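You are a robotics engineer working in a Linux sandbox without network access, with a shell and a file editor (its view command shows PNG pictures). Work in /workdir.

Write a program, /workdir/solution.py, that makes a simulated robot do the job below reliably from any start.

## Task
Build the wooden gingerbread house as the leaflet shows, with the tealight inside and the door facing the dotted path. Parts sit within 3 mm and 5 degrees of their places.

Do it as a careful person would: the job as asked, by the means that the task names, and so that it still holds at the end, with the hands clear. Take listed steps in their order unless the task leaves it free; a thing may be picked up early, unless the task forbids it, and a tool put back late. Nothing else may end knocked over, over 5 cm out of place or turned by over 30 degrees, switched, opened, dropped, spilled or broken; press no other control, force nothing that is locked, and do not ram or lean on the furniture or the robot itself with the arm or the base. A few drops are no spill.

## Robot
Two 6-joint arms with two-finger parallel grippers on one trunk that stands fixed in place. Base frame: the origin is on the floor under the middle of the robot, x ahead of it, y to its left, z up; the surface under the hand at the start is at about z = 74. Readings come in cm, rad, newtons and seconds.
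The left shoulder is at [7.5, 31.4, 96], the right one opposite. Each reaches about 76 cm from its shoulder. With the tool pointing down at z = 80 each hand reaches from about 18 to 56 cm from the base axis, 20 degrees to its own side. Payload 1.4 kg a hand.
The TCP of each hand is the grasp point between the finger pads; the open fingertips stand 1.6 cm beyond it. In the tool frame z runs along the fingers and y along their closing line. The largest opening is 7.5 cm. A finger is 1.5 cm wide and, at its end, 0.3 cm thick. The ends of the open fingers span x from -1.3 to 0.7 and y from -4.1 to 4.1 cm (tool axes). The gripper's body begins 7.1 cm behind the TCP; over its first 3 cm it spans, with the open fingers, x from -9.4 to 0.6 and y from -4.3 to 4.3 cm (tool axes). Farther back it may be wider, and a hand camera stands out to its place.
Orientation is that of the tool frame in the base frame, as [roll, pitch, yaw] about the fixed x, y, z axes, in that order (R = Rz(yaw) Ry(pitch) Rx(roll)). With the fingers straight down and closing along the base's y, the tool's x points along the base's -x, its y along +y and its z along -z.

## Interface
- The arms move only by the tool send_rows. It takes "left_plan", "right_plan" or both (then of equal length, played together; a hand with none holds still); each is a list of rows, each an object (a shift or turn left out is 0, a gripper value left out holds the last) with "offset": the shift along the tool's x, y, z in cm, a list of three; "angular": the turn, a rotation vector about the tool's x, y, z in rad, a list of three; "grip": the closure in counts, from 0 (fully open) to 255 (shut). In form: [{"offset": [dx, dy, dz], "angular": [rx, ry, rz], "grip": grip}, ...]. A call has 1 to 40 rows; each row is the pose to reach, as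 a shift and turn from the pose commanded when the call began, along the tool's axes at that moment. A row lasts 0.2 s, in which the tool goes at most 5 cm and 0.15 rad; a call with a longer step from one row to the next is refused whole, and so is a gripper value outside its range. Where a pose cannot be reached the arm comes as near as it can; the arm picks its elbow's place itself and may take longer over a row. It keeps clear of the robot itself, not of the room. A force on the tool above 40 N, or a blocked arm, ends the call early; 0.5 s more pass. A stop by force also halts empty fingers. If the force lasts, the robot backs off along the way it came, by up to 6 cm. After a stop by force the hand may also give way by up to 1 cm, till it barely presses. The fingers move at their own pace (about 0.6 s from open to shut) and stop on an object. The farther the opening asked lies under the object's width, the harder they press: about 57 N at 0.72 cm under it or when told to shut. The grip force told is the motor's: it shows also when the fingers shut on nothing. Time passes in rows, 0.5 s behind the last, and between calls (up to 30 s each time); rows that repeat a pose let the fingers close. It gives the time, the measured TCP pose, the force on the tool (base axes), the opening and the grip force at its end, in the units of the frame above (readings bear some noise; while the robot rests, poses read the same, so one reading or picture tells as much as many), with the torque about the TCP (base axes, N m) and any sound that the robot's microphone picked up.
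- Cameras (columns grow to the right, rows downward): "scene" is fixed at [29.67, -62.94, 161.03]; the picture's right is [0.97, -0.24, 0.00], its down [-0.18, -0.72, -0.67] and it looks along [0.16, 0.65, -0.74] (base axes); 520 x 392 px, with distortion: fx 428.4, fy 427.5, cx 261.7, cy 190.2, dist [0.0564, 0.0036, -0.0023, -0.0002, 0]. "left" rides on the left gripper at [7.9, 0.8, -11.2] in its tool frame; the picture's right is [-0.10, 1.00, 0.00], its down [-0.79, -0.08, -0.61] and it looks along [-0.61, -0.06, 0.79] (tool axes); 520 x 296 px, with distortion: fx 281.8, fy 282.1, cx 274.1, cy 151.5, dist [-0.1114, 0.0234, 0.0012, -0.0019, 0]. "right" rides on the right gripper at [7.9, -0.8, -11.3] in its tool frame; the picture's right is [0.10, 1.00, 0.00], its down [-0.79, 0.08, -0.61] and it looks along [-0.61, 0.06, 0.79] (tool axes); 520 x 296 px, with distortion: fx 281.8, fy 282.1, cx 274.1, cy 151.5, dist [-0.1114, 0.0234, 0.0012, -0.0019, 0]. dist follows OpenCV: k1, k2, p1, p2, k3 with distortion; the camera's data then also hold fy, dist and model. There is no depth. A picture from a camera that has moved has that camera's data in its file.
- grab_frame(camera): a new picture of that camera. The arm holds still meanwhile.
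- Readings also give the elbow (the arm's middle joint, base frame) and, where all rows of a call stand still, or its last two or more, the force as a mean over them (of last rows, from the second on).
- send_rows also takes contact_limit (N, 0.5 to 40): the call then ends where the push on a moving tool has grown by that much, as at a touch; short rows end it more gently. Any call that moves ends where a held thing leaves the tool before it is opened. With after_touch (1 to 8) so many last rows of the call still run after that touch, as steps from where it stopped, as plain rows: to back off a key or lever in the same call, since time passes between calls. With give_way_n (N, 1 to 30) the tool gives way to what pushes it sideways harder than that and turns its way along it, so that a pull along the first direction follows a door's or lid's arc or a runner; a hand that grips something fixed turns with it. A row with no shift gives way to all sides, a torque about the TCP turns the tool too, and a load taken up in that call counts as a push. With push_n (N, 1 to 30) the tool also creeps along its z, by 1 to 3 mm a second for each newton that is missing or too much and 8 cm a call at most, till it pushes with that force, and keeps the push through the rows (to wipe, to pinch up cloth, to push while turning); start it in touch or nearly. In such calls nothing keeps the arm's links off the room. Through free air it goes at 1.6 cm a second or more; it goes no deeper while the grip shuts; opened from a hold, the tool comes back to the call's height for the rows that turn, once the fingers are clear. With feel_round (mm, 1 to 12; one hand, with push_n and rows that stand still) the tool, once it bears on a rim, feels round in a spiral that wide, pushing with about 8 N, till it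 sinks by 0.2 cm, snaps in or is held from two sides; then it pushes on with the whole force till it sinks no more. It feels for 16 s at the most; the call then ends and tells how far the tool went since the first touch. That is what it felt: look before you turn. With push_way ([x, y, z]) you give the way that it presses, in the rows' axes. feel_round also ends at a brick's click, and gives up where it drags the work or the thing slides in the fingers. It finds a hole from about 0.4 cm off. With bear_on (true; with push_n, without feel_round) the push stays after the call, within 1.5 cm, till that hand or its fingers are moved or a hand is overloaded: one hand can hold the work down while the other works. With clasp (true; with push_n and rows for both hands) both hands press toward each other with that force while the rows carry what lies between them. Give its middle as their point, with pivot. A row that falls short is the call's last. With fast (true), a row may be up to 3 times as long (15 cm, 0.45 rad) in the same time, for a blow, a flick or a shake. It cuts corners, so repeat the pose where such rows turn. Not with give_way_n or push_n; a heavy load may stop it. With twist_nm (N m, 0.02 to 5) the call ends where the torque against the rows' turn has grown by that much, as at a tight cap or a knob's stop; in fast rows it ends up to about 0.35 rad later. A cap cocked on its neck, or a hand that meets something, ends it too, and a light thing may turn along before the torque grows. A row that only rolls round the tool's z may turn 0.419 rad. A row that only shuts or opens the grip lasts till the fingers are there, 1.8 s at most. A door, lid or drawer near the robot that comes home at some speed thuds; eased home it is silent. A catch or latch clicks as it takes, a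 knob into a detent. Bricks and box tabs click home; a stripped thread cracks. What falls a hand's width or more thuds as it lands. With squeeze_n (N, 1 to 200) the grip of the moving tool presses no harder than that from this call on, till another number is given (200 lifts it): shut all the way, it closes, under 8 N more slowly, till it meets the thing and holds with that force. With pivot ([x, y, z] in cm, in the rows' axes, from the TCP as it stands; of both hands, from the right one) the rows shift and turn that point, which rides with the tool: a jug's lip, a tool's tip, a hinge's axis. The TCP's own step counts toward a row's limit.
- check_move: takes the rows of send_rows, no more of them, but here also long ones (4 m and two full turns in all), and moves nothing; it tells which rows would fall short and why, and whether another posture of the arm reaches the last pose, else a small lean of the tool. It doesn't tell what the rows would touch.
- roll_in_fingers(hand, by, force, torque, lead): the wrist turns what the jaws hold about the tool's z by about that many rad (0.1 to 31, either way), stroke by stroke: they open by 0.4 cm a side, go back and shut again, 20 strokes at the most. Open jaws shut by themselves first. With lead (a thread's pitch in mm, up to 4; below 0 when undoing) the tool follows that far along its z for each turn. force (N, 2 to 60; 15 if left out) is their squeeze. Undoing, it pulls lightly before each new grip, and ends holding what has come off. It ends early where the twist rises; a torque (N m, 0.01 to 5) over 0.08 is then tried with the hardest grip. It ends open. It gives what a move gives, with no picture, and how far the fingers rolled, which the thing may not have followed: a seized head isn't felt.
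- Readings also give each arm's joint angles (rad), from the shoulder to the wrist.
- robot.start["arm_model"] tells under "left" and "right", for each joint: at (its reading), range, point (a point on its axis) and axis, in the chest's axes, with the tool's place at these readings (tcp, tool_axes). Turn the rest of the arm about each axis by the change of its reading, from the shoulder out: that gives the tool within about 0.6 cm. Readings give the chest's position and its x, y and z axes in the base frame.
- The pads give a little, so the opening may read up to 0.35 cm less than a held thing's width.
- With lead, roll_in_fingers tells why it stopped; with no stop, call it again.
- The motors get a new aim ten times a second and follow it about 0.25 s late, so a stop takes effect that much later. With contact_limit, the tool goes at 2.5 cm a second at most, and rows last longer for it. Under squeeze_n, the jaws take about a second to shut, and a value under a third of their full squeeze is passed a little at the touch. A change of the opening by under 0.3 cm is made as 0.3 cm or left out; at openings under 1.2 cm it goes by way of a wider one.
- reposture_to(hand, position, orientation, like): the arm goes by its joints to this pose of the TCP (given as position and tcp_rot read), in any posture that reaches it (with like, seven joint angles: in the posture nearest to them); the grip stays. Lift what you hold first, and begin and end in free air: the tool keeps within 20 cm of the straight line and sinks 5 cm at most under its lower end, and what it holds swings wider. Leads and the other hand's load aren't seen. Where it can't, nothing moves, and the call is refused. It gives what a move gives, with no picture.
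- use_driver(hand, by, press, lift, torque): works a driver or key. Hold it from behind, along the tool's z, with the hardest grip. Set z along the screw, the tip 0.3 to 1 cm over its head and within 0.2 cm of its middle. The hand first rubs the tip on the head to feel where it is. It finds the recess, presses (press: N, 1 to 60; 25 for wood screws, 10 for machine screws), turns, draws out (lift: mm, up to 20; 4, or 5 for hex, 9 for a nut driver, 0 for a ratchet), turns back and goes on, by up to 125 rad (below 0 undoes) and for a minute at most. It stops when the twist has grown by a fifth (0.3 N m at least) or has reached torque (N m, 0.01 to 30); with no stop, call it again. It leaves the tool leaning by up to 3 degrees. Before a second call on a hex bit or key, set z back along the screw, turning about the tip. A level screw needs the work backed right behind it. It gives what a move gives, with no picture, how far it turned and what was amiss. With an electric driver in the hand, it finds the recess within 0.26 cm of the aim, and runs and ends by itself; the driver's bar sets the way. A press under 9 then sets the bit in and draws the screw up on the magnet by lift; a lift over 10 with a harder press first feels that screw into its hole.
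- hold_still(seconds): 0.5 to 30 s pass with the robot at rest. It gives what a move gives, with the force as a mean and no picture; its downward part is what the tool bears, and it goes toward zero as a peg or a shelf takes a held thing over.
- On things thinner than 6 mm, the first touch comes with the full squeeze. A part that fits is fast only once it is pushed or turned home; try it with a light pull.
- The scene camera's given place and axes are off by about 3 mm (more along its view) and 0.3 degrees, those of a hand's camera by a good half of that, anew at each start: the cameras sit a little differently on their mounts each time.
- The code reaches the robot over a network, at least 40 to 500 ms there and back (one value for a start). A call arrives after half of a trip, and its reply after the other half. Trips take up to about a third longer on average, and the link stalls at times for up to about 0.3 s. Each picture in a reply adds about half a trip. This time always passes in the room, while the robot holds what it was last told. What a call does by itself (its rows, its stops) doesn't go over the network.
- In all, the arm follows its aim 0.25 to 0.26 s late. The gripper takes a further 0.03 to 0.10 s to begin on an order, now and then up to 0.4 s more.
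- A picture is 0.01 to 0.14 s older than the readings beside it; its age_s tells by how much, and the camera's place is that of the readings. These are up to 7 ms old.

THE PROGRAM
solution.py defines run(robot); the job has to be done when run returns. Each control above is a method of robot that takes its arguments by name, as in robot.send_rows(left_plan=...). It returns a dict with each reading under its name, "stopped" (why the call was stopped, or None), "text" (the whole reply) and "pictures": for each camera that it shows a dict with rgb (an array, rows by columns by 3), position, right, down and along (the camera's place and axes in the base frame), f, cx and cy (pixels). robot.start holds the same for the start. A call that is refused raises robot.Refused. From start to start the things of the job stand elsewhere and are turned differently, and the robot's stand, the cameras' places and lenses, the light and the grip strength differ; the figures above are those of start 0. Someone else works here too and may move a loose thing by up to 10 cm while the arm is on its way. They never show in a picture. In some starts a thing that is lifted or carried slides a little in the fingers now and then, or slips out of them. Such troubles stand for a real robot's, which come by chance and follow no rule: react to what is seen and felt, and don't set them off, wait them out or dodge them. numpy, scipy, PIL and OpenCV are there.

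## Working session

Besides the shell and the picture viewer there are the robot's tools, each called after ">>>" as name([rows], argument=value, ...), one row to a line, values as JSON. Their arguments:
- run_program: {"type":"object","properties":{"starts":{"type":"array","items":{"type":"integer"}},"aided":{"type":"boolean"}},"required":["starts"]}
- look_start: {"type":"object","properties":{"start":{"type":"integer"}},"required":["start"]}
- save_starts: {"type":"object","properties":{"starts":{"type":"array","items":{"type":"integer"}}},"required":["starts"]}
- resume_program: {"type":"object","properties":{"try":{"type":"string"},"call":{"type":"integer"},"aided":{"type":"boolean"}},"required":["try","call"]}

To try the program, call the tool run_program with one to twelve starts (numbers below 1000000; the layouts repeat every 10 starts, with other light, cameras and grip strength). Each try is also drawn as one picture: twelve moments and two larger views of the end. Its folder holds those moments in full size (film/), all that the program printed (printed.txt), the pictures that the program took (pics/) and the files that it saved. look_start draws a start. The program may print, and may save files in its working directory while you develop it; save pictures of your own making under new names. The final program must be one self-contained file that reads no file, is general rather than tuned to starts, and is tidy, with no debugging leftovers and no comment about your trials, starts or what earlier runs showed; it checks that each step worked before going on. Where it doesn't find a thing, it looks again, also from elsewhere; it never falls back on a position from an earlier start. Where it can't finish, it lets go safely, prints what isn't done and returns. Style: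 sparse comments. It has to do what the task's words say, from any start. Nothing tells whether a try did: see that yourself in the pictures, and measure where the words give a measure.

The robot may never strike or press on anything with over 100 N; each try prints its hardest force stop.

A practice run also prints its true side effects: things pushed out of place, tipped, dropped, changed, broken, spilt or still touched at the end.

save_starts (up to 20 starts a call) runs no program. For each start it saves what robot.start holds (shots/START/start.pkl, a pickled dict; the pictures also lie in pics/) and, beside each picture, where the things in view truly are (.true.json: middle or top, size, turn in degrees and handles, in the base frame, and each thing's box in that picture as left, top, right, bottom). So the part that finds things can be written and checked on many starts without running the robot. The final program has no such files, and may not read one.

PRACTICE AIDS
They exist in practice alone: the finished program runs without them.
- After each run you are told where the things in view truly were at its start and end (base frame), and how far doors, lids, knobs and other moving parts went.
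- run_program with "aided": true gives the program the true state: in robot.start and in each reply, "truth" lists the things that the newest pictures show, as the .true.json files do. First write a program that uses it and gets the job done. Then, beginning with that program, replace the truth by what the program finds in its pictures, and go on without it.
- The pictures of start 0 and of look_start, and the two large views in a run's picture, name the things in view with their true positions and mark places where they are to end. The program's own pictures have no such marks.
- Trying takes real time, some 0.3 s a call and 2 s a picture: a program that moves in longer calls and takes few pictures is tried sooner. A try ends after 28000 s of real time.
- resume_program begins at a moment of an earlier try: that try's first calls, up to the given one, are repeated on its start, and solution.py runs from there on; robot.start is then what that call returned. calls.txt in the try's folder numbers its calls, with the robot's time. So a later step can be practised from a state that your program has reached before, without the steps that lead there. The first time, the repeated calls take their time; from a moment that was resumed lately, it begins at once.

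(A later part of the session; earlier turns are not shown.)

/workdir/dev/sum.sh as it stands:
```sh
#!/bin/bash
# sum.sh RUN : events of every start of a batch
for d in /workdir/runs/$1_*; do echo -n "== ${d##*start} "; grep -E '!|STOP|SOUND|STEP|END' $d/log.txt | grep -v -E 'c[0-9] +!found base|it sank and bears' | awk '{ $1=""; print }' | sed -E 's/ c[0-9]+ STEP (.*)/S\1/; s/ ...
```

>>> run_program(starts=[150,151,152,153,154,155,156,157,158,159])

```text
start 150: the program ran to its end; ended at 1613 s after 742 calls; force stops 0; side effects: none; picture: runs/026_start150/film.png
truly, at the start (base frame, cm): snowy house base middle [57.7, 2.4, 77.8], turned -84.0 degrees; door gable middle [59.1, 37.8, 81.0], turned -82.0 degrees; window gable middle [60.6, 26.3, 81.0], turned -82.0 degrees; side wall middle [54.3, 37.2, 77.9], turned -82.0 degrees; side wall middle [55.8, 25.7, 77.9], turned -82.0 degrees; roof panel middle [51.6, -17.4, 75.2], turned -88.0 degrees; roof panel middle [51.2, -29.5, 75.2], turned -91.0 degrees; ridge bar middle [67.7, -17.9, 75.2], turned -12.0 degrees; chimney middle [62.7, -34.8, 75.6], turned -100.0 degrees; battery tealight middle [42.5, 11.2, 75.8], turned -110.0 degrees; wooden fir middle [36.4, 19.5, 77.1], turned -61.0 degrees; wooden fir middle [44.5, 29.1, 77.1], turned -108.0 degrees; striped lamp post middle [49.1, 35.9, 77.1], turned -84.0 degrees
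truly, at the end (base frame, cm): snowy house base middle [57.7, 2.4, 77.8], turned -84.0 degrees; door gable middle [55.5, 2.1, 81.8], turned -84.0 degrees; window gable middle [65.4, 3.1, 81.8], turned -84.0 degrees; side wall middle [60.8, -1.8, 78.7], turned 6.0 degrees; roof panel middle [59.9, 7.0, 84.2], turned 96.0 degrees; roof panel middle [60.9, -1.7, 84.2], turned -84.0 degrees; ridge bar middle [60.3, 2.5, 87.6], turned 96.0 degrees; chimney middle [60.3, 2.5, 89.1], turned 2.0 degrees; wooden fir middle [36.4, 19.5, 77.1], turned -61.0 degrees; wooden fir middle [44.5, 29.1, 77.1], turned -108.0 degrees; striped lamp post middle [49.1, 4.4, 78.7], turned 127.0 degrees
Stopped: left arm: no clear way back. Not in place: fir, fir

start 151: the program ran to its end; ended at 1546 s after 656 calls; force stops 0; side effects: none; picture: runs/026_start151/film.png
truly, at the start (base frame, cm): snowy house base middle [52.3, 2.9, 77.8], turned -96.0 degrees; door gable middle [58.1, 33.5, 81.0], turned -90.0 degrees; window gable middle [58.0, 21.9, 81.0], turned -90.0 degrees; side wall middle [53.3, 33.6, 77.9], turned -90.0 degrees; side wall middle [53.2, 22.0, 77.9], turned -90.0 degrees; roof panel middle [50.8, -14.7, 75.2], turned -93.0 degrees; roof panel middle [42.7, -31.0, 75.2], turned -110.0 degrees; ridge bar middle [63.0, -18.5, 75.2], turned 3.0 degrees; chimney middle [56.5, -30.3, 75.6], turned -103.0 degrees; battery tealight middle [36.0, 15.1, 75.8], turned -97.0 degrees; wooden fir middle [38.9, 21.1, 77.1], turned -107.0 degrees; wooden fir middle [36.9, 30.1, 77.1], turned -119.0 degrees; striped lamp post middle [47.2, 35.9, 77.1], turned -85.0 degrees; slotted wall holder middle [55.6, 27.7, 75.1], turned -90.0 degrees
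truly, at the end (base frame, cm): snowy house base middle [52.3, 2.9, 77.8], turned -97.0 degrees; door gable middle [50.1, 3.2, 81.8], turned -97.0 degrees; window gable middle [60.0, 2.0, 81.8], turned -97.0 degrees; side wall middle [54.6, -1.9, 78.7], turned 173.0 degrees; side wall middle [55.5, 7.1, 78.7], turned -7.0 degrees; roof panel middle [55.5, 6.9, 84.2], turned 83.0 degrees; roof panel middle [54.6, -1.8, 84.2], turned -97.0 degrees; ridge bar middle [55.1, 2.4, 87.6], turned 83.0 degrees; chimney middle [55.1, 2.4, 89.1], turned -5.0 degrees; wooden fir middle [46.0, 10.8, 78.7], turned -68.0 degrees; wooden fir middle [44.4, -3.3, 78.7], turned -151.0 degrees; striped lamp post middle [44.4, 6.8, 78.7], turned -46.0 degrees

start 152: the program ran to its end; ended at 1392 s after 616 calls; force stops 0; side effects: none; picture: runs/026_start152/film.png
truly, at the start (base frame, cm): snowy house base middle [49.2, 2.3, 77.8], turned -100.0 degrees; door gable middle [59.1, 33.8, 81.0], turned -80.0 degrees; window gable middle [61.2, 22.4, 81.0], turned -80.0 degrees; side wall middle [54.4, 32.9, 77.9], turned -80.0 degrees; side wall middle [56.5, 21.5, 77.9], turned -80.0 degrees; roof panel middle [45.3, -15.3, 75.2], turned -91.0 degrees; roof panel middle [45.9, -31.0, 75.2], turned -79.0 degrees; ridge bar middle [59.2, -18.2, 75.2], turned -22.0 degrees; chimney middle [71.6, -30.8, 75.6], turned -102.0 degrees; battery tealight middle [47.0, 17.5, 75.8], turned -90.0 degrees; wooden fir middle [43.5, 23.9, 77.1], turned -68.0 degrees; wooden fir middle [43.2, 30.4, 77.1], turned -84.0 degrees; striped lamp post middle [47.7, 36.3, 77.1], turned -67.0 degrees
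truly, at the end (base frame, cm): snowy house base middle [49.3, 2.3, 77.8], turned -100.0 degrees; door gable middle [47.1, 2.7, 81.8], turned -100.0 degrees; window gable middle [56.9, 1.0, 81.8], turned -100.0 degrees; side wall middle [51.2, -2.7, 78.7], turned -10.0 degrees; side wall middle [52.7, 6.2, 78.7], turned -10.0 degrees; roof panel middle [52.7, 6.1, 84.2], turned 80.0 degrees; roof panel middle [51.2, -2.5, 84.2], turned -100.0 degrees; ridge bar middle [51.9, 1.7, 87.6], turned 80.0 degrees; chimney middle [51.9, 1.7, 89.1], turned -25.0 degrees; wooden fir middle [43.5, 10.5, 78.7], turned -87.0 degrees; wooden fir middle [41.0, -3.5, 78.7], turned -51.0 degrees; striped lamp post middle [41.7, 6.6, 78.7], turned -16.0 degrees

start 153: the program ran to its end; ended at 1251 s after 603 calls; force stops 0; side effects: none; picture: runs/026_start153/film.png
truly, at the start (base frame, cm): snowy house base middle [50.6, 2.1, 77.8], turned -86.0 degrees; door gable middle [63.8, 31.9, 81.0], turned -93.0 degrees; window gable middle [63.2, 20.3, 81.0], turned -93.0 degrees; side wall middle [59.0, 32.2, 77.9], turned -93.0 degrees; side wall middle [58.4, 20.6, 77.9], turned -93.0 degrees; roof panel middle [47.4, -16.3, 75.2], turned -84.0 degrees; roof panel middle [47.0, -31.9, 75.2], turned -81.0 degrees; ridge bar middle [67.1, -14.1, 75.2], turned 16.0 degrees; chimney middle [57.7, -33.7, 75.6], turned -82.0 degrees; battery tealight middle [35.6, 12.3, 75.8], turned -95.0 degrees; wooden fir middle [37.5, 22.6, 77.1], turned -112.0 degrees; wooden fir middle [36.4, 29.9, 77.1], turned -114.0 degrees; striped lamp post middle [49.9, 39.3, 77.1], turned -108.0 degrees; slotted wall holder middle [61.1, 26.2, 75.1], turned -93.0 degrees
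truly, at the end (base frame, cm): snowy house base middle [50.6, 2.1, 77.8], turned -86.0 degrees; door gable middle [48.3, 2.0, 81.8], turned -86.0 degrees; side wall middle [52.9, 6.8, 78.7], turned -176.0 degrees; roof panel middle [52.9, 6.7, 84.2], turned 94.0 degrees; roof panel middle [53.5, -2.1, 84.2], turned -86.0 degrees; ridge bar middle [53.2, 2.2, 87.6], turned 94.0 degrees; chimney middle [53.2, 2.2, 89.1], turned -59.0 degrees; wooden fir middle [43.9, -5.5, 78.7], turned 9.0 degrees; wooden fir middle [42.9, 8.6, 78.7], turned -82.0 degrees; striped lamp post middle [42.1, 4.5, 78.7], turned -6.0 degrees

start 154: the program ran to its end; ended at 1374 s after 689 calls; force stops 0; side effects: none; picture: runs/026_start154/film.png
truly, at the start (base frame, cm): snowy house base middle [57.1, 3.1, 77.8], turned -85.0 degrees; door gable middle [59.7, 34.1, 81.0], turned -80.0 degrees; window gable middle [61.8, 22.7, 81.0], turned -80.0 degrees; side wall middle [55.0, 33.2, 77.9], turned -80.0 degrees; side wall middle [57.1, 21.8, 77.9], turned -80.0 degrees; roof panel middle [44.3, -17.3, 75.2], turned -93.0 degrees; roof panel middle [45.6, -31.8, 75.2], turned -70.0 degrees; ridge bar middle [65.2, -17.6, 75.2], turned -15.0 degrees; chimney middle [73.3, -18.6, 75.6], turned -84.0 degrees; battery tealight middle [44.4, 18.8, 75.8], turned -110.0 degrees; wooden fir middle [35.1, 18.6, 77.1], turned -126.0 degrees; wooden fir middle [38.4, 26.6, 77.1], turned -71.0 degrees; striped lamp post middle [48.3, 41.3, 77.1], turned -101.0 degrees
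truly, at the end (base frame, cm): snowy house base middle [57.1, 3.1, 77.8], turned -85.0 degrees; door gable middle [54.9, 2.8, 81.8], turned -85.0 degrees; window gable middle [64.8, 3.7, 81.8], turned -85.0 degrees; side wall middle [59.5, 7.8, 78.7], turned 5.0 degrees; roof panel middle [59.4, 7.6, 84.2], turned 95.0 degrees; roof panel middle [60.1, -1.1, 84.2], turned -85.0 degrees; ridge bar middle [60.0, 3.1, 87.6], turned -85.0 degrees; chimney middle [60.0, 3.1, 89.1], turned -16.0 degrees; wooden fir middle [50.6, -4.6, 78.7], turned -135.0 degrees; wooden fir middle [49.4, 9.5, 78.7], turned -39.0 degrees; striped lamp post middle [48.7, 5.3, 78.7], turned 166.0 degrees

start 155: the program ran to its end; ended at 1415 s after 606 calls; force stops 0; side effects: none; picture: runs/026_start155/film.png
truly, at the start (base frame, cm): snowy house base middle [50.4, 3.5, 77.8], turned -92.0 degrees; door gable middle [63.1, 33.5, 81.0], turned -82.0 degrees; window gable middle [64.7, 22.0, 81.0], turned -82.0 degrees; side wall middle [58.3, 32.8, 77.9], turned -82.0 degrees; side wall middle [59.9, 21.4, 77.9], turned -82.0 degrees; roof panel middle [44.0, -14.6, 75.2], turned -89.0 degrees; roof panel middle [40.3, -27.1, 75.2], turned -87.0 degrees; ridge bar middle [61.5, -17.3, 75.2], turned -38.0 degrees; chimney middle [65.0, -33.6, 75.6], turned -63.0 degrees; battery tealight middle [45.2, 17.7, 75.8], turned -84.0 degrees; wooden fir middle [49.0, 23.5, 77.1], turned -59.0 degrees; wooden fir middle [35.5, 26.6, 77.1], turned -113.0 degrees; striped lamp post middle [47.9, 28.9, 77.1], turned -69.0 degrees; slotted wall holder middle [61.5, 27.4, 75.1], turned -82.0 degrees
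truly, at the end (base frame, cm): snowy house base middle [50.4, 3.5, 77.8], turned -92.0 degrees; door gable middle [48.1, 3.5, 81.8], turned -92.0 degrees; window gable middle [58.1, 3.2, 81.8], turned -92.0 degrees; side wall middle [52.9, -1.1, 78.7], turned -2.0 degrees; side wall middle [53.2, 7.9, 78.7], turned -2.0 degrees; roof panel middle [53.3, 7.7, 84.2], turned 88.0 degrees; roof panel middle [52.9, -1.0, 84.2], turned -92.0 degrees; ridge bar middle [53.1, 3.5, 87.6], turned -92.0 degrees; chimney middle [53.2, 3.5, 89.1], turned 13.0 degrees; wooden fir middle [43.0, -3.4, 78.7], turned 78.0 degrees; wooden fir middle [43.4, 10.7, 78.7], turned -76.0 degrees; striped lamp post middle [42.2, 6.7, 78.7], turned -9.0 degrees

start 156: the program ran to its end; ended at 1263 s after 606 calls; force stops 0; side effects: none; picture: runs/026_start156/film.png
truly, at the start (base frame, cm): snowy house base middle [54.8, 3.2, 77.8], turned -90.0 degrees; door gable middle [60.4, 34.4, 81.0], turned -85.0 degrees; window gable middle [61.4, 22.8, 81.0], turned -85.0 degrees; side wall middle [55.6, 33.9, 77.9], turned -85.0 degrees; side wall middle [56.7, 22.4, 77.9], turned -85.0 degrees; roof panel middle [45.7, -15.6, 75.2], turned -71.0 degrees; roof panel middle [43.3, -29.5, 75.2], turned -99.0 degrees; ridge bar middle [63.3, -20.0, 75.2], turned 12.0 degrees; chimney middle [73.3, -25.9, 75.6], turned -58.0 degrees; battery tealight middle [38.3, 11.2, 75.8], turned -59.0 degrees; wooden fir middle [40.2, 19.3, 77.1], turned -96.0 degrees; wooden fir middle [40.6, 32.8, 77.1], turned -110.0 degrees; striped lamp post middle [47.3, 29.3, 77.1], turned -117.0 degrees
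truly, at the end (base frame, cm): snowy house base middle [54.8, 3.2, 77.8], turned -90.0 degrees; door gable middle [52.6, 3.2, 81.8], turned -90.0 degrees; window gable middle [62.6, 3.2, 81.8], turned -90.0 degrees; side wall middle [57.6, 7.7, 78.7], turned -1.0 degrees; roof panel middle [57.7, 7.6, 84.2], turned 90.0 degrees; roof panel middle [57.5, -1.1, 84.2], turned -90.0 degrees; ridge bar middle [57.6, 3.4, 87.6], turned 90.0 degrees; chimney middle [57.7, 3.4, 89.1], turned 6.0 degrees; wooden fir middle [47.6, -3.8, 78.7], turned -87.0 degrees; wooden fir middle [47.8, 10.4, 78.7], turned -84.0 degrees; striped lamp post middle [46.6, 6.3, 78.7], turned -55.0 degrees

start 157: the program ran to its end; ended at 1211 s after 573 calls; force stops 0; side effects: none; picture: runs/026_start157/film.png
truly, at the start (base frame, cm): snowy house base middle [49.0, 0.3, 77.8], turned -91.0 degrees; door gable middle [60.8, 30.7, 81.0], turned -98.0 degrees; window gable middle [59.2, 19.2, 81.0], turned -98.0 degrees; side wall middle [56.1, 31.4, 77.9], turned -98.0 degrees; side wall middle [54.5, 19.9, 77.9], turned -98.0 degrees; roof panel middle [47.8, -17.0, 75.2], turned -95.0 degrees; roof panel middle [44.9, -29.8, 75.2], turned -95.0 degrees; ridge bar middle [63.0, -18.6, 75.2], turned -14.0 degrees; chimney middle [71.7, -29.1, 75.6], turned -73.0 degrees; battery tealight middle [45.6, 14.9, 75.8], turned -112.0 degrees; wooden fir middle [40.4, 22.2, 77.1], turned -53.0 degrees; wooden fir middle [47.7, 25.4, 77.1], turned -65.0 degrees; striped lamp post middle [37.5, 28.2, 77.1], turned -89.0 degrees; slotted wall holder middle [57.6, 25.3, 75.1], turned -98.0 degrees
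truly, at the end (base frame, cm): snowy house base middle [49.1, 0.3, 77.8], turned -91.0 degrees; door gable middle [46.8, 0.4, 81.8], turned -92.0 degrees; window gable middle [56.8, 0.1, 81.8], turned -91.0 degrees; side wall middle [51.7, -4.3, 78.7], turned 178.0 degrees; side wall middle [51.9, 4.7, 78.7], turned -2.0 degrees; roof panel middle [51.9, 4.6, 84.2], turned 88.0 degrees; roof panel middle [51.8, -4.1, 84.2], turned -92.0 degrees; ridge bar middle [51.9, 0.1, 87.6], turned 88.0 degrees; chimney middle [51.9, 0.2, 89.1], turned 19.0 degrees; wooden fir middle [41.7, -6.6, 78.7], turned 68.0 degrees; wooden fir middle [42.1, 7.6, 78.7], turned -103.0 degrees; striped lamp post middle [40.9, 3.5, 78.7], turned -6.0 degrees

start 158: the program ran to its end; ended at 1252 s after 626 calls; force stops 0; side effects: none; picture: runs/026_start158/film.png
truly, at the start (base frame, cm): snowy house base middle [49.3, 12.8, 77.8], turned -85.0 degrees; door gable middle [60.4, 43.9, 81.0], turned -68.0 degrees; window gable middle [64.8, 33.2, 81.0], turned -68.0 degrees; side wall middle [55.9, 42.1, 77.9], turned -68.0 degrees; side wall middle [60.4, 31.4, 77.9], turned -68.0 degrees; roof panel middle [46.3, -7.2, 75.2], turned -85.0 degrees; roof panel middle [50.1, -22.0, 75.2], turned -72.0 degrees; ridge bar middle [63.3, -6.4, 75.2], turned -13.0 degrees; chimney middle [64.5, -19.8, 75.6], turned -93.0 degrees; battery tealight middle [48.0, 29.2, 75.8], turned -120.0 degrees; wooden fir middle [39.5, 27.4, 77.1], turned -95.0 degrees; wooden fir middle [42.4, 38.7, 77.1], turned -58.0 degrees; striped lamp post middle [47.7, 42.5, 77.1], turned -54.0 degrees; slotted wall holder middle [60.4, 37.6, 75.1], turned -68.0 degrees
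truly, at the end (base frame, cm): snowy house base middle [49.3, 12.8, 77.8], turned -85.0 degrees; door gable middle [47.1, 12.6, 81.8], turned -85.0 degrees; window gable middle [57.0, 13.4, 81.8], turned -85.0 degrees; side wall middle [52.4, 8.5, 78.7], turned 5.0 degrees; side wall middle [51.7, 17.5, 78.7], turned 4.0 degrees; roof panel middle [52.5, 8.6, 84.2], turned -85.0 degrees; roof panel middle [51.6, 17.3, 84.2], turned 95.0 degrees; ridge bar middle [52.1, 12.9, 87.6], turned -85.0 degrees; chimney middle [52.1, 12.9, 89.1], turned -91.0 degrees; wooden fir middle [42.8, 5.1, 78.7], turned 35.0 degrees; wooden fir middle [41.6, 19.2, 78.7], turned -83.0 degrees; striped lamp post middle [40.9, 15.1, 78.7], turned -7.0 degrees

start 159: the program ran to its end; ended at 1152 s after 469 calls; force stops 0; side effects: none; picture: runs/026_start159/film.png
truly, at the start (base frame, cm): snowy house base middle [57.6, 2.3, 77.8], turned -100.0 degrees; door gable middle [61.1, 33.4, 81.0], turned -102.0 degrees; window gable middle [58.7, 22.0, 81.0], turned -102.0 degrees; side wall middle [56.4, 34.4, 77.9], turned -102.0 degrees; side wall middle [54.0, 23.1, 77.9], turned -102.0 degrees; roof panel middle [50.4, -16.6, 75.2], turned -100.0 degrees; roof panel middle [42.3, -30.3, 75.2], turned -89.0 degrees; ridge bar middle [61.8, -18.5, 75.2], turned -10.0 degrees; chimney middle [54.3, -30.1, 75.6], turned -79.0 degrees; battery tealight middle [43.1, 18.4, 75.8], turned -104.0 degrees; wooden fir middle [40.3, 24.7, 77.1], turned -83.0 degrees; wooden fir middle [42.1, 29.9, 77.1], turned -93.0 degrees; striped lamp post middle [46.1, 34.9, 77.1], turned -123.0 degrees
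truly, at the end (base frame, cm): snowy house base middle [57.6, 2.3, 77.8], turned -100.0 degrees; door gable middle [55.4, 2.7, 81.8], turned -100.0 degrees; window gable middle [65.3, 1.0, 81.8], turned -100.0 degrees; side wall middle [61.1, 6.2, 78.7], turned 170.0 degrees; side wall middle [59.6, -2.7, 78.7], turned 170.0 degrees; roof panel middle [59.5, -2.5, 84.2], turned -100.0 degrees; roof panel middle [21.0, -23.9, 75.2], turned -3.0 degrees; ridge bar middle [61.8, -18.5, 75.2], turned -10.0 degrees; chimney middle [54.3, -30.1, 75.6], turned -79.0 degrees; battery tealight middle [60.3, 1.8, 77.4], turned -116.0 degrees; wooden fir middle [40.3, 24.7, 77.1], turned -83.0 degrees; wooden fir middle [42.1, 29.9, 77.1], turned -93.0 degrees; striped lamp post middle [46.1, 34.9, 77.1], turned -123.0 degrees
Stopped: the roof panel is not to be seen. Not in place: roof panel, ridge bar, chimney, lamp post, fir, fir
```

```bash
cd /workdir; bash dev/sum.sh 026; python dev/ins.py 026 . | cut -c1-500
```

```text
== 150 S-1; c126 T:left arm: cannot be lined up;S2; c507 gone ridge bar 221 330; c507 T:the ridge bar has moved; c511 found ridge bar; c528 gone ridge bar 221 326; c528 T:the ridge bar has moved; c529 T:right arm: cannot get there; c534 found ridge bar; c546 gone ridge bar 226 324; c546 T:the ridge bar has moved; c550 found ridge bar; c567 gone ridge bar 231 331; c567 T:the ridge bar has moved; c568 T:right arm: cannot get there; c571 found ridge bar; c589 gone ridge bar 224 325; c589 T:the ridge bar has moved; c593 found ridge bar; c605 gone ridge bar 211 322; c605 T:the ridge bar has moved; c609 T:right arm: cannot get there; c613 found ridge bar;S8; c739 T:left arm: no clear way back; c742 END;
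== 151 S-1; c108 gone holder 0 0;S2; c125 found holder;S3; c381 T:left arm: cannot be lined up;S7; c580 gone fir 7 136; c580 found fir; c580 T:the fir has moved;S11; c656 END;
== 152 S-1; c616 END;
== 153 S-1; c55 slip [-0.02 -0.09 0.07 -0.4 0.2 -0.0] 113 -> 142;S1; c603 END;
== 154 S-1; c689 END;
== 155 S-1; c606 END;
== 156 S-1; c10 found base;S0; c606 END;
== 157 S-1; c573 END;
== 158 S-1; c15 found base;S0; c339 gone roof panel 86 266; c339 found roof panel;S7; c467 gone holder 42 67;S9; c494 found holder;S10; c626 END;
== 159 S-1; c34 gone tealight 107 164; c34 T:the tealight has moved; c38 found tealight;S1; c125 gone holder 19 20;S2; c133 found holder;S3; c383 gone roof panel 0 315; c383 T:the roof panel has moved; c398 T:the roof panel is not to be seen; c414 T:right arm: cannot get there; c424 T:the roof panel is not to be seen; c469 END;
150 side c85 aa aa aa TROUBLE
151 roof c343 aa aa aa TROUBLE
151 roof c381 aa a A(.02 .08) d(.20 .17 1.12) P(.24 .15 1.10) P(.26 .12 1.04) aa A(.06 -.02) d(.12 .16 .63) (-.06 -.05 .30) P(-.05 .08 .02) SITS .10 .03 .06 -.2 -.4 -.2
152 roof c278 a A(-.05 -.01) d(-.31 -.04 1.22) P(-.33 -.05 1.18) P(-.35 -.02 1.17) A(.04 .05) d(-.08 -.10 .85) (-.07 -.04 .08) SITS .15 -.02 .07 .1 .1 -.0
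154 ridg c393 aa A(-.04 .02) d(-.20 .16 1.65) P(-.23 .26 1.75) P(-.27 .46 1.64) aa aa a A(.02 .17) d(-.05 .16 1.66) P(-.05 .22 1.66) P(-.01 .28 1.66) W aa A(-.03 .07) d(-.13 .14 1.90) P(.06 -.13 .05) SITS .04 -.04 .03 .1 -.2 .3
114 insertions; extra aligns [49, 37, 17, 5, 1, 2, 2, 0]
```

```bash
cd /workdir && ls && wc -l src/* && cat src/j_job.py
```

```text
dev
my
pics
runs
shots
solution.py
src
start0
   84 src/a_geom.py
  150 src/b_render.py
  154 src/c_models.py
  237 src/d_fit.py
   77 src/e_kin.py
  274 src/f_arm.py
  161 src/g_plan.py
  110 src/h_find.py
  164 src/i_see.py
  397 src/j_job.py
 1808 total


# ---------------------------------------------------------------- the job

HOVER = .3
# Posts to look from: swing, reach, height, pitch, roll and twist.
SURVEY = [(-25, 28, 100, 5), (-25, 34, 94, 22, 12, -15), (-5, 30, 96, 0, -15, -30), (0, 38, 100, 18),
          (-50, 30, 102, 5), (-40, 42, 101, 15), (22, 28, 100, 5)]


def grip_tolerance(name):
    return (.3, .1, .2, 2, 4, 2) if name == 'side wall' else (.15, .1, .15, 2, 4, 8 if name in ROUND else 3)


def fit_tolerance(name):
    if name in ROUND:
        return .08, .08, .15, 2, 2, 30
    return (.1, .1, .15, 1.5, .8, .8) if name in WALLS else (.1, .07, .15, 1, 2, .7)


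def sits(name, place, T, slack=1.):
    return within(place, T, (.3, .3, .25, 4, 4, 180 if name in ROUND else 4), slack)


def knowledge(picture, camera, part, bodies):
    """What a picture from there would tell about the part's pose among the other bodies."""
    eye = Frame(camera)
    edges = Edges(View(picture, eye), [part] + bodies, most=150)
    H = np.diag(np.tile(sizes([1, 1, 1, 10, 10, 10]) ** -2, 2))
    if len(edges.owner):
        J = edges.slopes([part.chain[0], eye]) * np.minimum(edges.strength, 1.2)[:, None]
        H += J.T @ J / 4
    return np.linalg.inv(np.linalg.inv(H)[:6, :6])


class Job(Room):
    def __init__(self, robot):
        super().__init__(robot)
        self.grips = {name: Grips(name) for name in PINCH}

    # ---- moving

    def go(self, arm, q):
        other = self.other(arm)
        if arm.ease(q) < -.05 or clearances(*arm.balls(q, arm.width), self.fixed(arm.held)).min() < 0:
            raise Trouble(f'{arm.side} arm: cannot get there')
        apart = clearances(*arm.balls(q, arm.width), other.bodies(), 6).min() > 5
        stops = route(arm, q, self.fixed(arm.held) + other.bodies()) if apart else None
        if stops is None:
            self.park(other)
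            stops = route(arm, q, self.fixed(arm.held) + other.bodies())
        if stops is None:
            raise Trouble(f'{arm.side} arm: no clear way')
        arm.travel(stops)

    def approach(self, arm, q, focus):
        """Goes there by way of a look from farther off, in case something has been moved."""
        posts = self.posts(arm, focus, (25, 40, 55), (30,))
        posts = posts[np.argsort(norm(posts - q, axis=1))[:20]]
        posts = posts[clearances(*arm.balls(posts, arm.width), self.fixed(arm.held), 4).min(-1) > 3.5]
        if len(posts):
            self.go(arm, posts[0])
            self.look(arm)
        self.go(arm, q)

    def park(self, arm):
        goal = tucked(arm, 45)
        if abs(arm.q - goal).max() > .1:
            stops = route(arm, goal, self.fixed(arm.held) + self.other(arm).bodies())
            if stops is None:
                raise Trouble(f'{arm.side} arm: no clear way back')
            arm.travel(stops)

    def align(self, arm, riding, goal, tolerance, eyes):
        """Moves and looks by turns till the hand, or what it holds, is at the goal."""
        for slack in (1, 1, 1.2, 1.5, 2, 3):
            arm.reach(inv(arm.T) @ riding.T, goal(), tolerance)
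            self.look(*eyes)
            if within(goal(), riding.T, tolerance, slack):
                return
        raise Trouble(f'{arm.side} arm: cannot be lined up')

    # ---- looking round

    def sight(self, arm):
        """Finds the base with one hand; gives the hand's place as seen from the base, and as read."""
        for post in SURVEY:
            self.go(arm, arm.post(*post))
            view = self.view(arm)
            arm.expect()
            if self.seek([view], self.base):
                return apply(inv(self.base.T), arm.tool.T[:3, 3]), arm.T[:3, 3]
        raise Trouble('the base is not to be seen')

    def begin(self):
        """The hands' readings are better in place than in turn, so it takes both to fix the base."""
        seen, read = np.transpose([self.sight(arm) for arm in self.arms.values()], (1, 0, 2)) @ (1, 1j, 0)
        yaw = np.angle((read[1] - read[0]) / (seen[1] - seen[0]))
        spot = (read - seen * np.exp(1j * yaw)).mean()
        self.base.frame.T = shift(spot.real, spot.imag, TABLE) @ spin(EZ, yaw / DEG)
        self.lost.remove(self.base)
        for arm in self.arms.values():
            pictures = [self.robot.start['pictures'][arm.side]]
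            for post in SURVEY[:3]:
                self.go(arm, arm.post(*post))
                view = self.view(arm)
                pictures.append(view.picture)
                arm.find_mount(pictures)
                self.study([view])

    def posts(self, arm, focus, slopes, distances):
        """Readings that aim the hand's camera at the focus, from all round."""
        cameras = np.array([shift(*focus) @ spin(EZ, azimuth) @ spin(EY, slope) @ shift(-far) @ spin(EX, roll)
                            for azimuth in range(-120, 121, 15) for slope in slopes
                            for far in distances for roll in (-25, 0, 25)]) @ SIGHT @ spin(EX, 8)
        posts = arm.joints_for(cameras @ inv(arm.mount.T))
        return posts[arm.ease(posts) > .03]

    def survey(self):
        """Looks round till nothing is missing: where it was seen last, then ever farther from there."""
        for thing in list(self.lost):
            last = np.clip(thing.T[:2, 3], *WORKPLACE)
            spots = [last, last, *sorted(itertools.product((36, 60), (-28, 2, 32)), key=lambda spot: norm(spot - last))]
            for x, y in spots:
                if thing not in self.lost:
                    break
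                arm = max(self.arms.values(), key=lambda arm: arm.outward * y + 12 * chance.normal() - 20 * bool(arm.held))
                posts = self.posts(arm, (x, y, TABLE), (45, 60, 75), (32, 38))
                posts = posts[arm.pose_at(posts)[:, 2, 3] > TABLE + 17]
                with contextlib.suppress(Trouble):
                    if len(posts):
                        self.go(arm, chance.choice(posts))
                        self.look(arm)
                if arm.has_lost():
                    raise Trouble(f'the {arm.held.name} slipped out')
        if self.lost:
            raise Trouble(f'the {self.lost[0].name} is not to be seen')

    def watch(self, arm, part, hover, seat, elsewhere):
        """Puts the other hand's camera where it best sees the part come down; gives the arms to look with."""
        watcher, riding = self.other(arm), inv(part.frame.T)
        poses = arm.joints_for(np.array([hover @ riding, seat @ riding, seat @ riding @ shift(z=-BACK_OFF)]))
        posts = np.vstack([watcher.q, self.posts(watcher, apply(hover, (0, 0, 1)), range(10, 61, 10), (24, 29, 35))])
        obstacles = self.fixed() + [body for q in (arm.q, *poses) for body in arm.bodies(q)]
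        posts = posts[clearances(*watcher.balls(posts, watcher.width), obstacles).min(-1) > 2.4]

        ghost = Body(part.solids, Frame(hover))
        scenery = [Body(thing.solids, Frame(thing.T), tracked=thing in self.riders(self.minded))
                   for thing in self.things if thing is not part] + arm.bodies(poses[0])
        pictures = self.robot.start['pictures']
        known = knowledge(pictures[arm.side], hover @ riding @ arm.mount.T, ghost, scenery)

        def doubt(q):
            camera = watcher.pose_at(q) @ watcher.mount.T
            more = knowledge(pictures[watcher.side], camera, ghost, scenery + watcher.bodies(q))
            spread = np.diag(np.linalg.inv(known + more)) / sizes(fit_tolerance(part.name)) ** 2
            habit = .6 if (q == watcher.q).all() else 1
            if elsewhere and camera[:3, 2] @ (watcher.T @ watcher.mount.T)[:3, 2] > .85:
                habit = 6
            return spread[:5 if part.name in ROUND else 6].sum() * habit

        picks = list(posts[:1])
        for _ in range(min(24, len(posts) - 1)):
            picks.append(posts[norm(posts[:, None] - np.array(picks), axis=2).min(1).argmax()])
        for q in sorted(picks, key=doubt):
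            stops = route(watcher, q, self.fixed() + arm.bodies())
            if stops is not None:
                watcher.travel(stops)
                return arm, watcher
        self.park(watcher)
        return arm,

    # ---- taking

    def lift_of(self, part):
        if part in self.riders(self.base):
            return (part.depth + 1) * part.T[:3, 2]
        return (2.6 if part.name in WALLS else 1.5) * EZ

    def taking(self, arm, part):
        tools = part.T @ self.grips[part.name].taken
        return grip_scores(arm, part.name, tools, self.lift_of(part), self.fixed(part))

    def fetch(self, name, end, drop, relays=2):
        """Takes a part with a grip that also reaches its place, if need be by way of the other hand."""
        grips, parts = self.grips[name], [part for part in self.all(name) if part not in self.built]
        parts = [part for part in parts if part in self.riders(self.base)] or parts
        first = {(arm, part): self.taking(arm, part) for arm in self.arms.values() for part in parts}
        last = {(arm, part): grip_scores(arm, name, end @ grips.held, drop, self.fixed(part)) for arm, part in first}
        arm, part = max(first, key=lambda pair: grips.pair(first[pair], last[pair])[0])
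        score, taken = grips.pair(first[arm, part], last[arm, part])
        if score < .15 and relays and name not in WALLS and self.relay(first, last, score + .1):
            return self.fetch(name, end, drop, relays - 1)
        if score == -np.inf:
            raise Trouble(f'no hand reaches both the {name} and its place')
        self.pick(arm, part, taken)
        return arm

    def relay(self, first, last, least):
        """Sets a part down where a hand can take it with a better grip, if there is such a spot."""
        taker = max(last, key=lambda pair: last[pair].max())[0]
        giver, part = max(first, key=lambda pair: first[pair].max() + .3 * (pair[0] is not taker))
        grips, others = self.grips[part.name], self.fixed(part)

        def rated(spot, bodies):
            given, taken = grips.pair(first[giver, part], grip_scores(giver, part.name, spot @ grips.held, 2 * EZ, bodies))
            onward = grips.pair(grip_scores(taker, part.name, spot @ grips.taken, 2 * EZ, bodies), last[taker, part])[0]
            return min(given, onward) + .1 * (given + onward), min(given, onward), taken, spot

        raised = [Body(body.solids, Frame(shift(z=2.5) @ body.T)) for body in others]
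        points = filling(part.solids) + (0, 0, 2.5)
        spots = [shift(x, y, TABLE) @ spin(EZ, yaw) for x in range(28, 49, 4) for y in range(-20, 21, 4)
                 for yaw in range(0, period(part.name), 30)]
        spots = [spot for spot in spots if clearances(apply(spot, points), 0, raised).min() > 2]
        spots.sort(key=lambda spot: -rated(spot, [])[0])
        options = [option for option in (rated(spot, others) for spot in spots[:30]) if option[1] > least]
        if options:
            taken, spot = max(options, key=lambda option: option[0])[2:]
            self.pick(giver, part, taken)
            self.set_down(giver, spot)
        return bool(options)

    def stand_off(self, arm, tool):
        steps = (3.5, 0), (2.5, 2), (0, 4), (1.5, 0), (0, 2), (0, 0)
        q = arm.joints_for(np.array([shift(z=rise) @ tool @ shift(z=-BACK_OFF - back) for back, rise in steps]))
        q = q[arm.ease(q) >= min(0, arm.ease(q[-1]))]
        return q[np.minimum(clearances(*arm.balls(q, arm.width), self.fixed()).min(-1), 1.3).argmax()]

    def pick(self, arm, part, taken):
        name, self.minded = part.name, part
        arm.jaws(opening(name))
        self.approach(arm, self.stand_off(arm, part.T @ taken), part.T[:3, 3])
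        self.look(arm)
        for back in (BACK_OFF, 0):
            arm.way_out = arm.T
            self.align(arm, arm.tool, lambda: part.T @ taken @ shift(z=-back), grip_tolerance(name), [arm])
        arm.jaws(0)
        if not -.45 < arm.width - PINCH[name][1] < .3:
            self.lost += [carrier for carrier in (part, self.holder) if carrier.frame is part.chain[0]]
            raise Trouble(f'the {name} is not in the fingers')
        if len(part.chain) == 1:
            part.origin = part.T
        arm.way_out = shift(*self.lift_of(part)) @ arm.T
        part.put(arm.tool, 2 * IN_HAND)
        arm.held, part.frame.T = part, pinched(name, part.frame.T)
        arm.withdraw()
        self.look(arm)
        part.put(arm.tool, IN_HAND)

    # ---- placing

    def face(self, arm, seat, drop):
        """Of the part's like sides, counts that one as its front which is easiest to bring to the seat."""
        part = arm.held
        frames = np.array([part.frame.T @ spin(EZ, yaw) for yaw in range(0, 360, period(part.name))])
        scores = grip_scores(arm, part.name, seat @ np.linalg.inv(frames), drop, self.fixed(part))
        part.frame.T = frames[scores.argmax()]
        return scores.max() > NO_MARGIN

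    def set_down(self, arm, spot):
        part = arm.held
        self.face(arm, spot, 2 * EZ)
        self.go(arm, arm.joints_for(shift(z=2) @ spot @ inv(part.frame.T)))
        self.look(arm)
        arm.way_out = arm.T
        self.align(arm, part, lambda: shift(z=.5) @ spot, (.6, .6, .25, 1.5, 1.5, 5), [arm])
        arm.slide(shift(z=TABLE - part.T[2, 3] - .25) @ arm.T, pace=.3, free=False)
        self.look(arm)
        part.lay(2 * ON_TABLE)
        arm.release()
        self.look(arm)
        part.put(None, ON_TABLE)

    def put_back(self, arm):
        part = arm.held
        if part.name not in WALLS:
            return self.set_down(arm, part.origin)
        self.minded = self.holder
        self.face(arm, self.holder.T @ part.origin, 3 * EZ)
        self.insert(arm, lambda: self.holder.T @ part.origin, 1.4)
        part.put(self.holder.frame, IN_HOLDER, part.origin)
        arm.release()

    def seat(self, name, place):
        """A place on the base, as the parts that carry it really stand."""
        under = {'roof panel': WALLS[1:], 'ridge bar': WALLS[1:], 'chimney': ['ridge bar']}.get(name, ())
        carriers, step = self.all(*under), np.zeros(6)
        if carriers:
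            points = np.array([(place[0, 3], thing.home[1, 3], place[2, 3]) for thing in carriers])
            real = np.array([apply(thing.frame.T @ inv(thing.home), point) for thing, point in zip(carriers, points)])
            step[:3] = (real - points).mean(0)
            if len(carriers) == 2:
                step[3:] = np.cross(unit(points[1] - points[0]), unit(real[1] - real[0]))
        return self.base.T @ nudged(place, step)

    def insert(self, arm, seat, depth):
        """Lowers the held part into a seat of that depth; gives the arms that see it."""
        part = arm.held

        def hover():
            drift = arm.dip(apply(seat(), (0, 0, depth)), -seat()[:3, 2])[1]
            return shift(*-HOVER * drift) @ seat() @ shift(*aside, depth + HOVER)

        self.approach(arm, arm.joints_for(seat() @ shift(z=depth + 1.5) @ inv(part.frame.T)), seat()[:3, 3])
        self.other(arm).jaws(7.5)
        for attempt in range(6):
            if attempt % 2 == 0:
                eyes = self.watch(arm, part, seat() @ shift(z=depth + HOVER), seat(), elsewhere=attempt > 0)
            aside = .015 * attempt * chance.normal(size=2)
            self.look(*eyes)
            self.align(arm, part, hover, fit_tolerance(part.name), eyes)
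            arm.way_out = shift(*.4 * seat()[:3, 2]) @ arm.T
            self.sink(arm, seat, depth, eyes)
            if sits(part.name, seat(), part.T, 1.2):
                return eyes
            arm.withdraw()
        raise Trouble(f'the {part.name} does not go in')

    def sink(self, arm, seat, depth, eyes):
        """Enters by the shoulder alone, which adds no scatter, goes on straight, and presses where the part catches."""
        part, stalls = arm.held, 0
        height = offset(seat(), part.T)[2]
        while height > .12 + .07 * stalls and stalls < 3 and norm(offset(seat(), part.T)[:2]) < .6:
            down, wanted = -seat()[:3, 2], min(height - .15, depth - .25)
            if stalls:
                arm.press(part.T[:3, 3], (1 + 4 * stalls) * down)
            elif height > depth - .25:
                arm.turn_by((height - depth + .5) * arm.dip(part.T[:3, 3], down)[0], free=False)
            else:
                stride = min(1.5, height + .2)
                wanted = height - .4 * stride
                arm.slide(seat() @ shift(z=height - stride) @ inv(part.T) @ arm.T, pace=.4, free=False)
            self.look(*eyes)
            height = offset(seat(), part.T)[2]
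            stalls = stalls + 1 if height > wanted else 0

    def place(self, arm, place, depth):
        part, self.minded = arm.held, self.base
        seat = functools.partial(self.seat, part.name, place)
        if not self.face(arm, seat(), (depth + 1.5) * seat()[:3, 2]):
            self.put_back(arm)
            raise Trouble(f'this grip does not bring the {part.name} to its place')
        eyes = self.insert(arm, seat, depth)
        part.put(self.base.frame, 3 * IN_PLACE)
        part.depth = depth
        arm.release()
        self.look(*eyes)
        if not sits(part.name, place, part.frame.T):
            raise Trouble(f'the {part.name} does not sit right')
        part.put(self.base.frame, IN_PLACE, place)
        self.built.append(part)

    # ---- the whole

    def recover(self):
        self.minded = None
        for arm in self.arms.values():
            if arm.has_lost():
                arm.held.lay(ON_TABLE)
                self.lost.append(arm.held)
                arm.held = None
            if not arm.held and arm.way_out is not None and arm.reply[arm.side + '_gripper_force'] > 10:
                arm.jaws(min(arm.width + 1.6, 7.5))
            arm.withdraw()

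    def build(self, name, place, depth):
        for tries_left in range(6, -1, -1):
            try:
                self.recover()
                self.survey()
                end = self.seat(name, place)
                busy = [arm for arm in self.arms.values() if arm.held]
                return self.place(busy[0] if busy else self.fetch(name, end, (depth + 1.5) * end[:3, 2]), place, depth)
            except Trouble:
                if not tries_left:
                    raise

    def leave(self):
        for arm in self.arms.values():
            with contextlib.suppress(Trouble):
                self.recover()
                if arm.held:
                    self.put_back(arm)
        for arm in 2 * list(self.arms.values()):
            with contextlib.suppress(Trouble):
                self.park(arm)


def run(robot):
    job = Job(robot)
    try:
        job.begin()
        for step in STEPS:
            job.build(*step)
    except Trouble as trouble:
        print(f'Stopped: {trouble}. Not in place:', ', '.join(step[0] for step in STEPS[len(job.built):]))
    job.leave()
```

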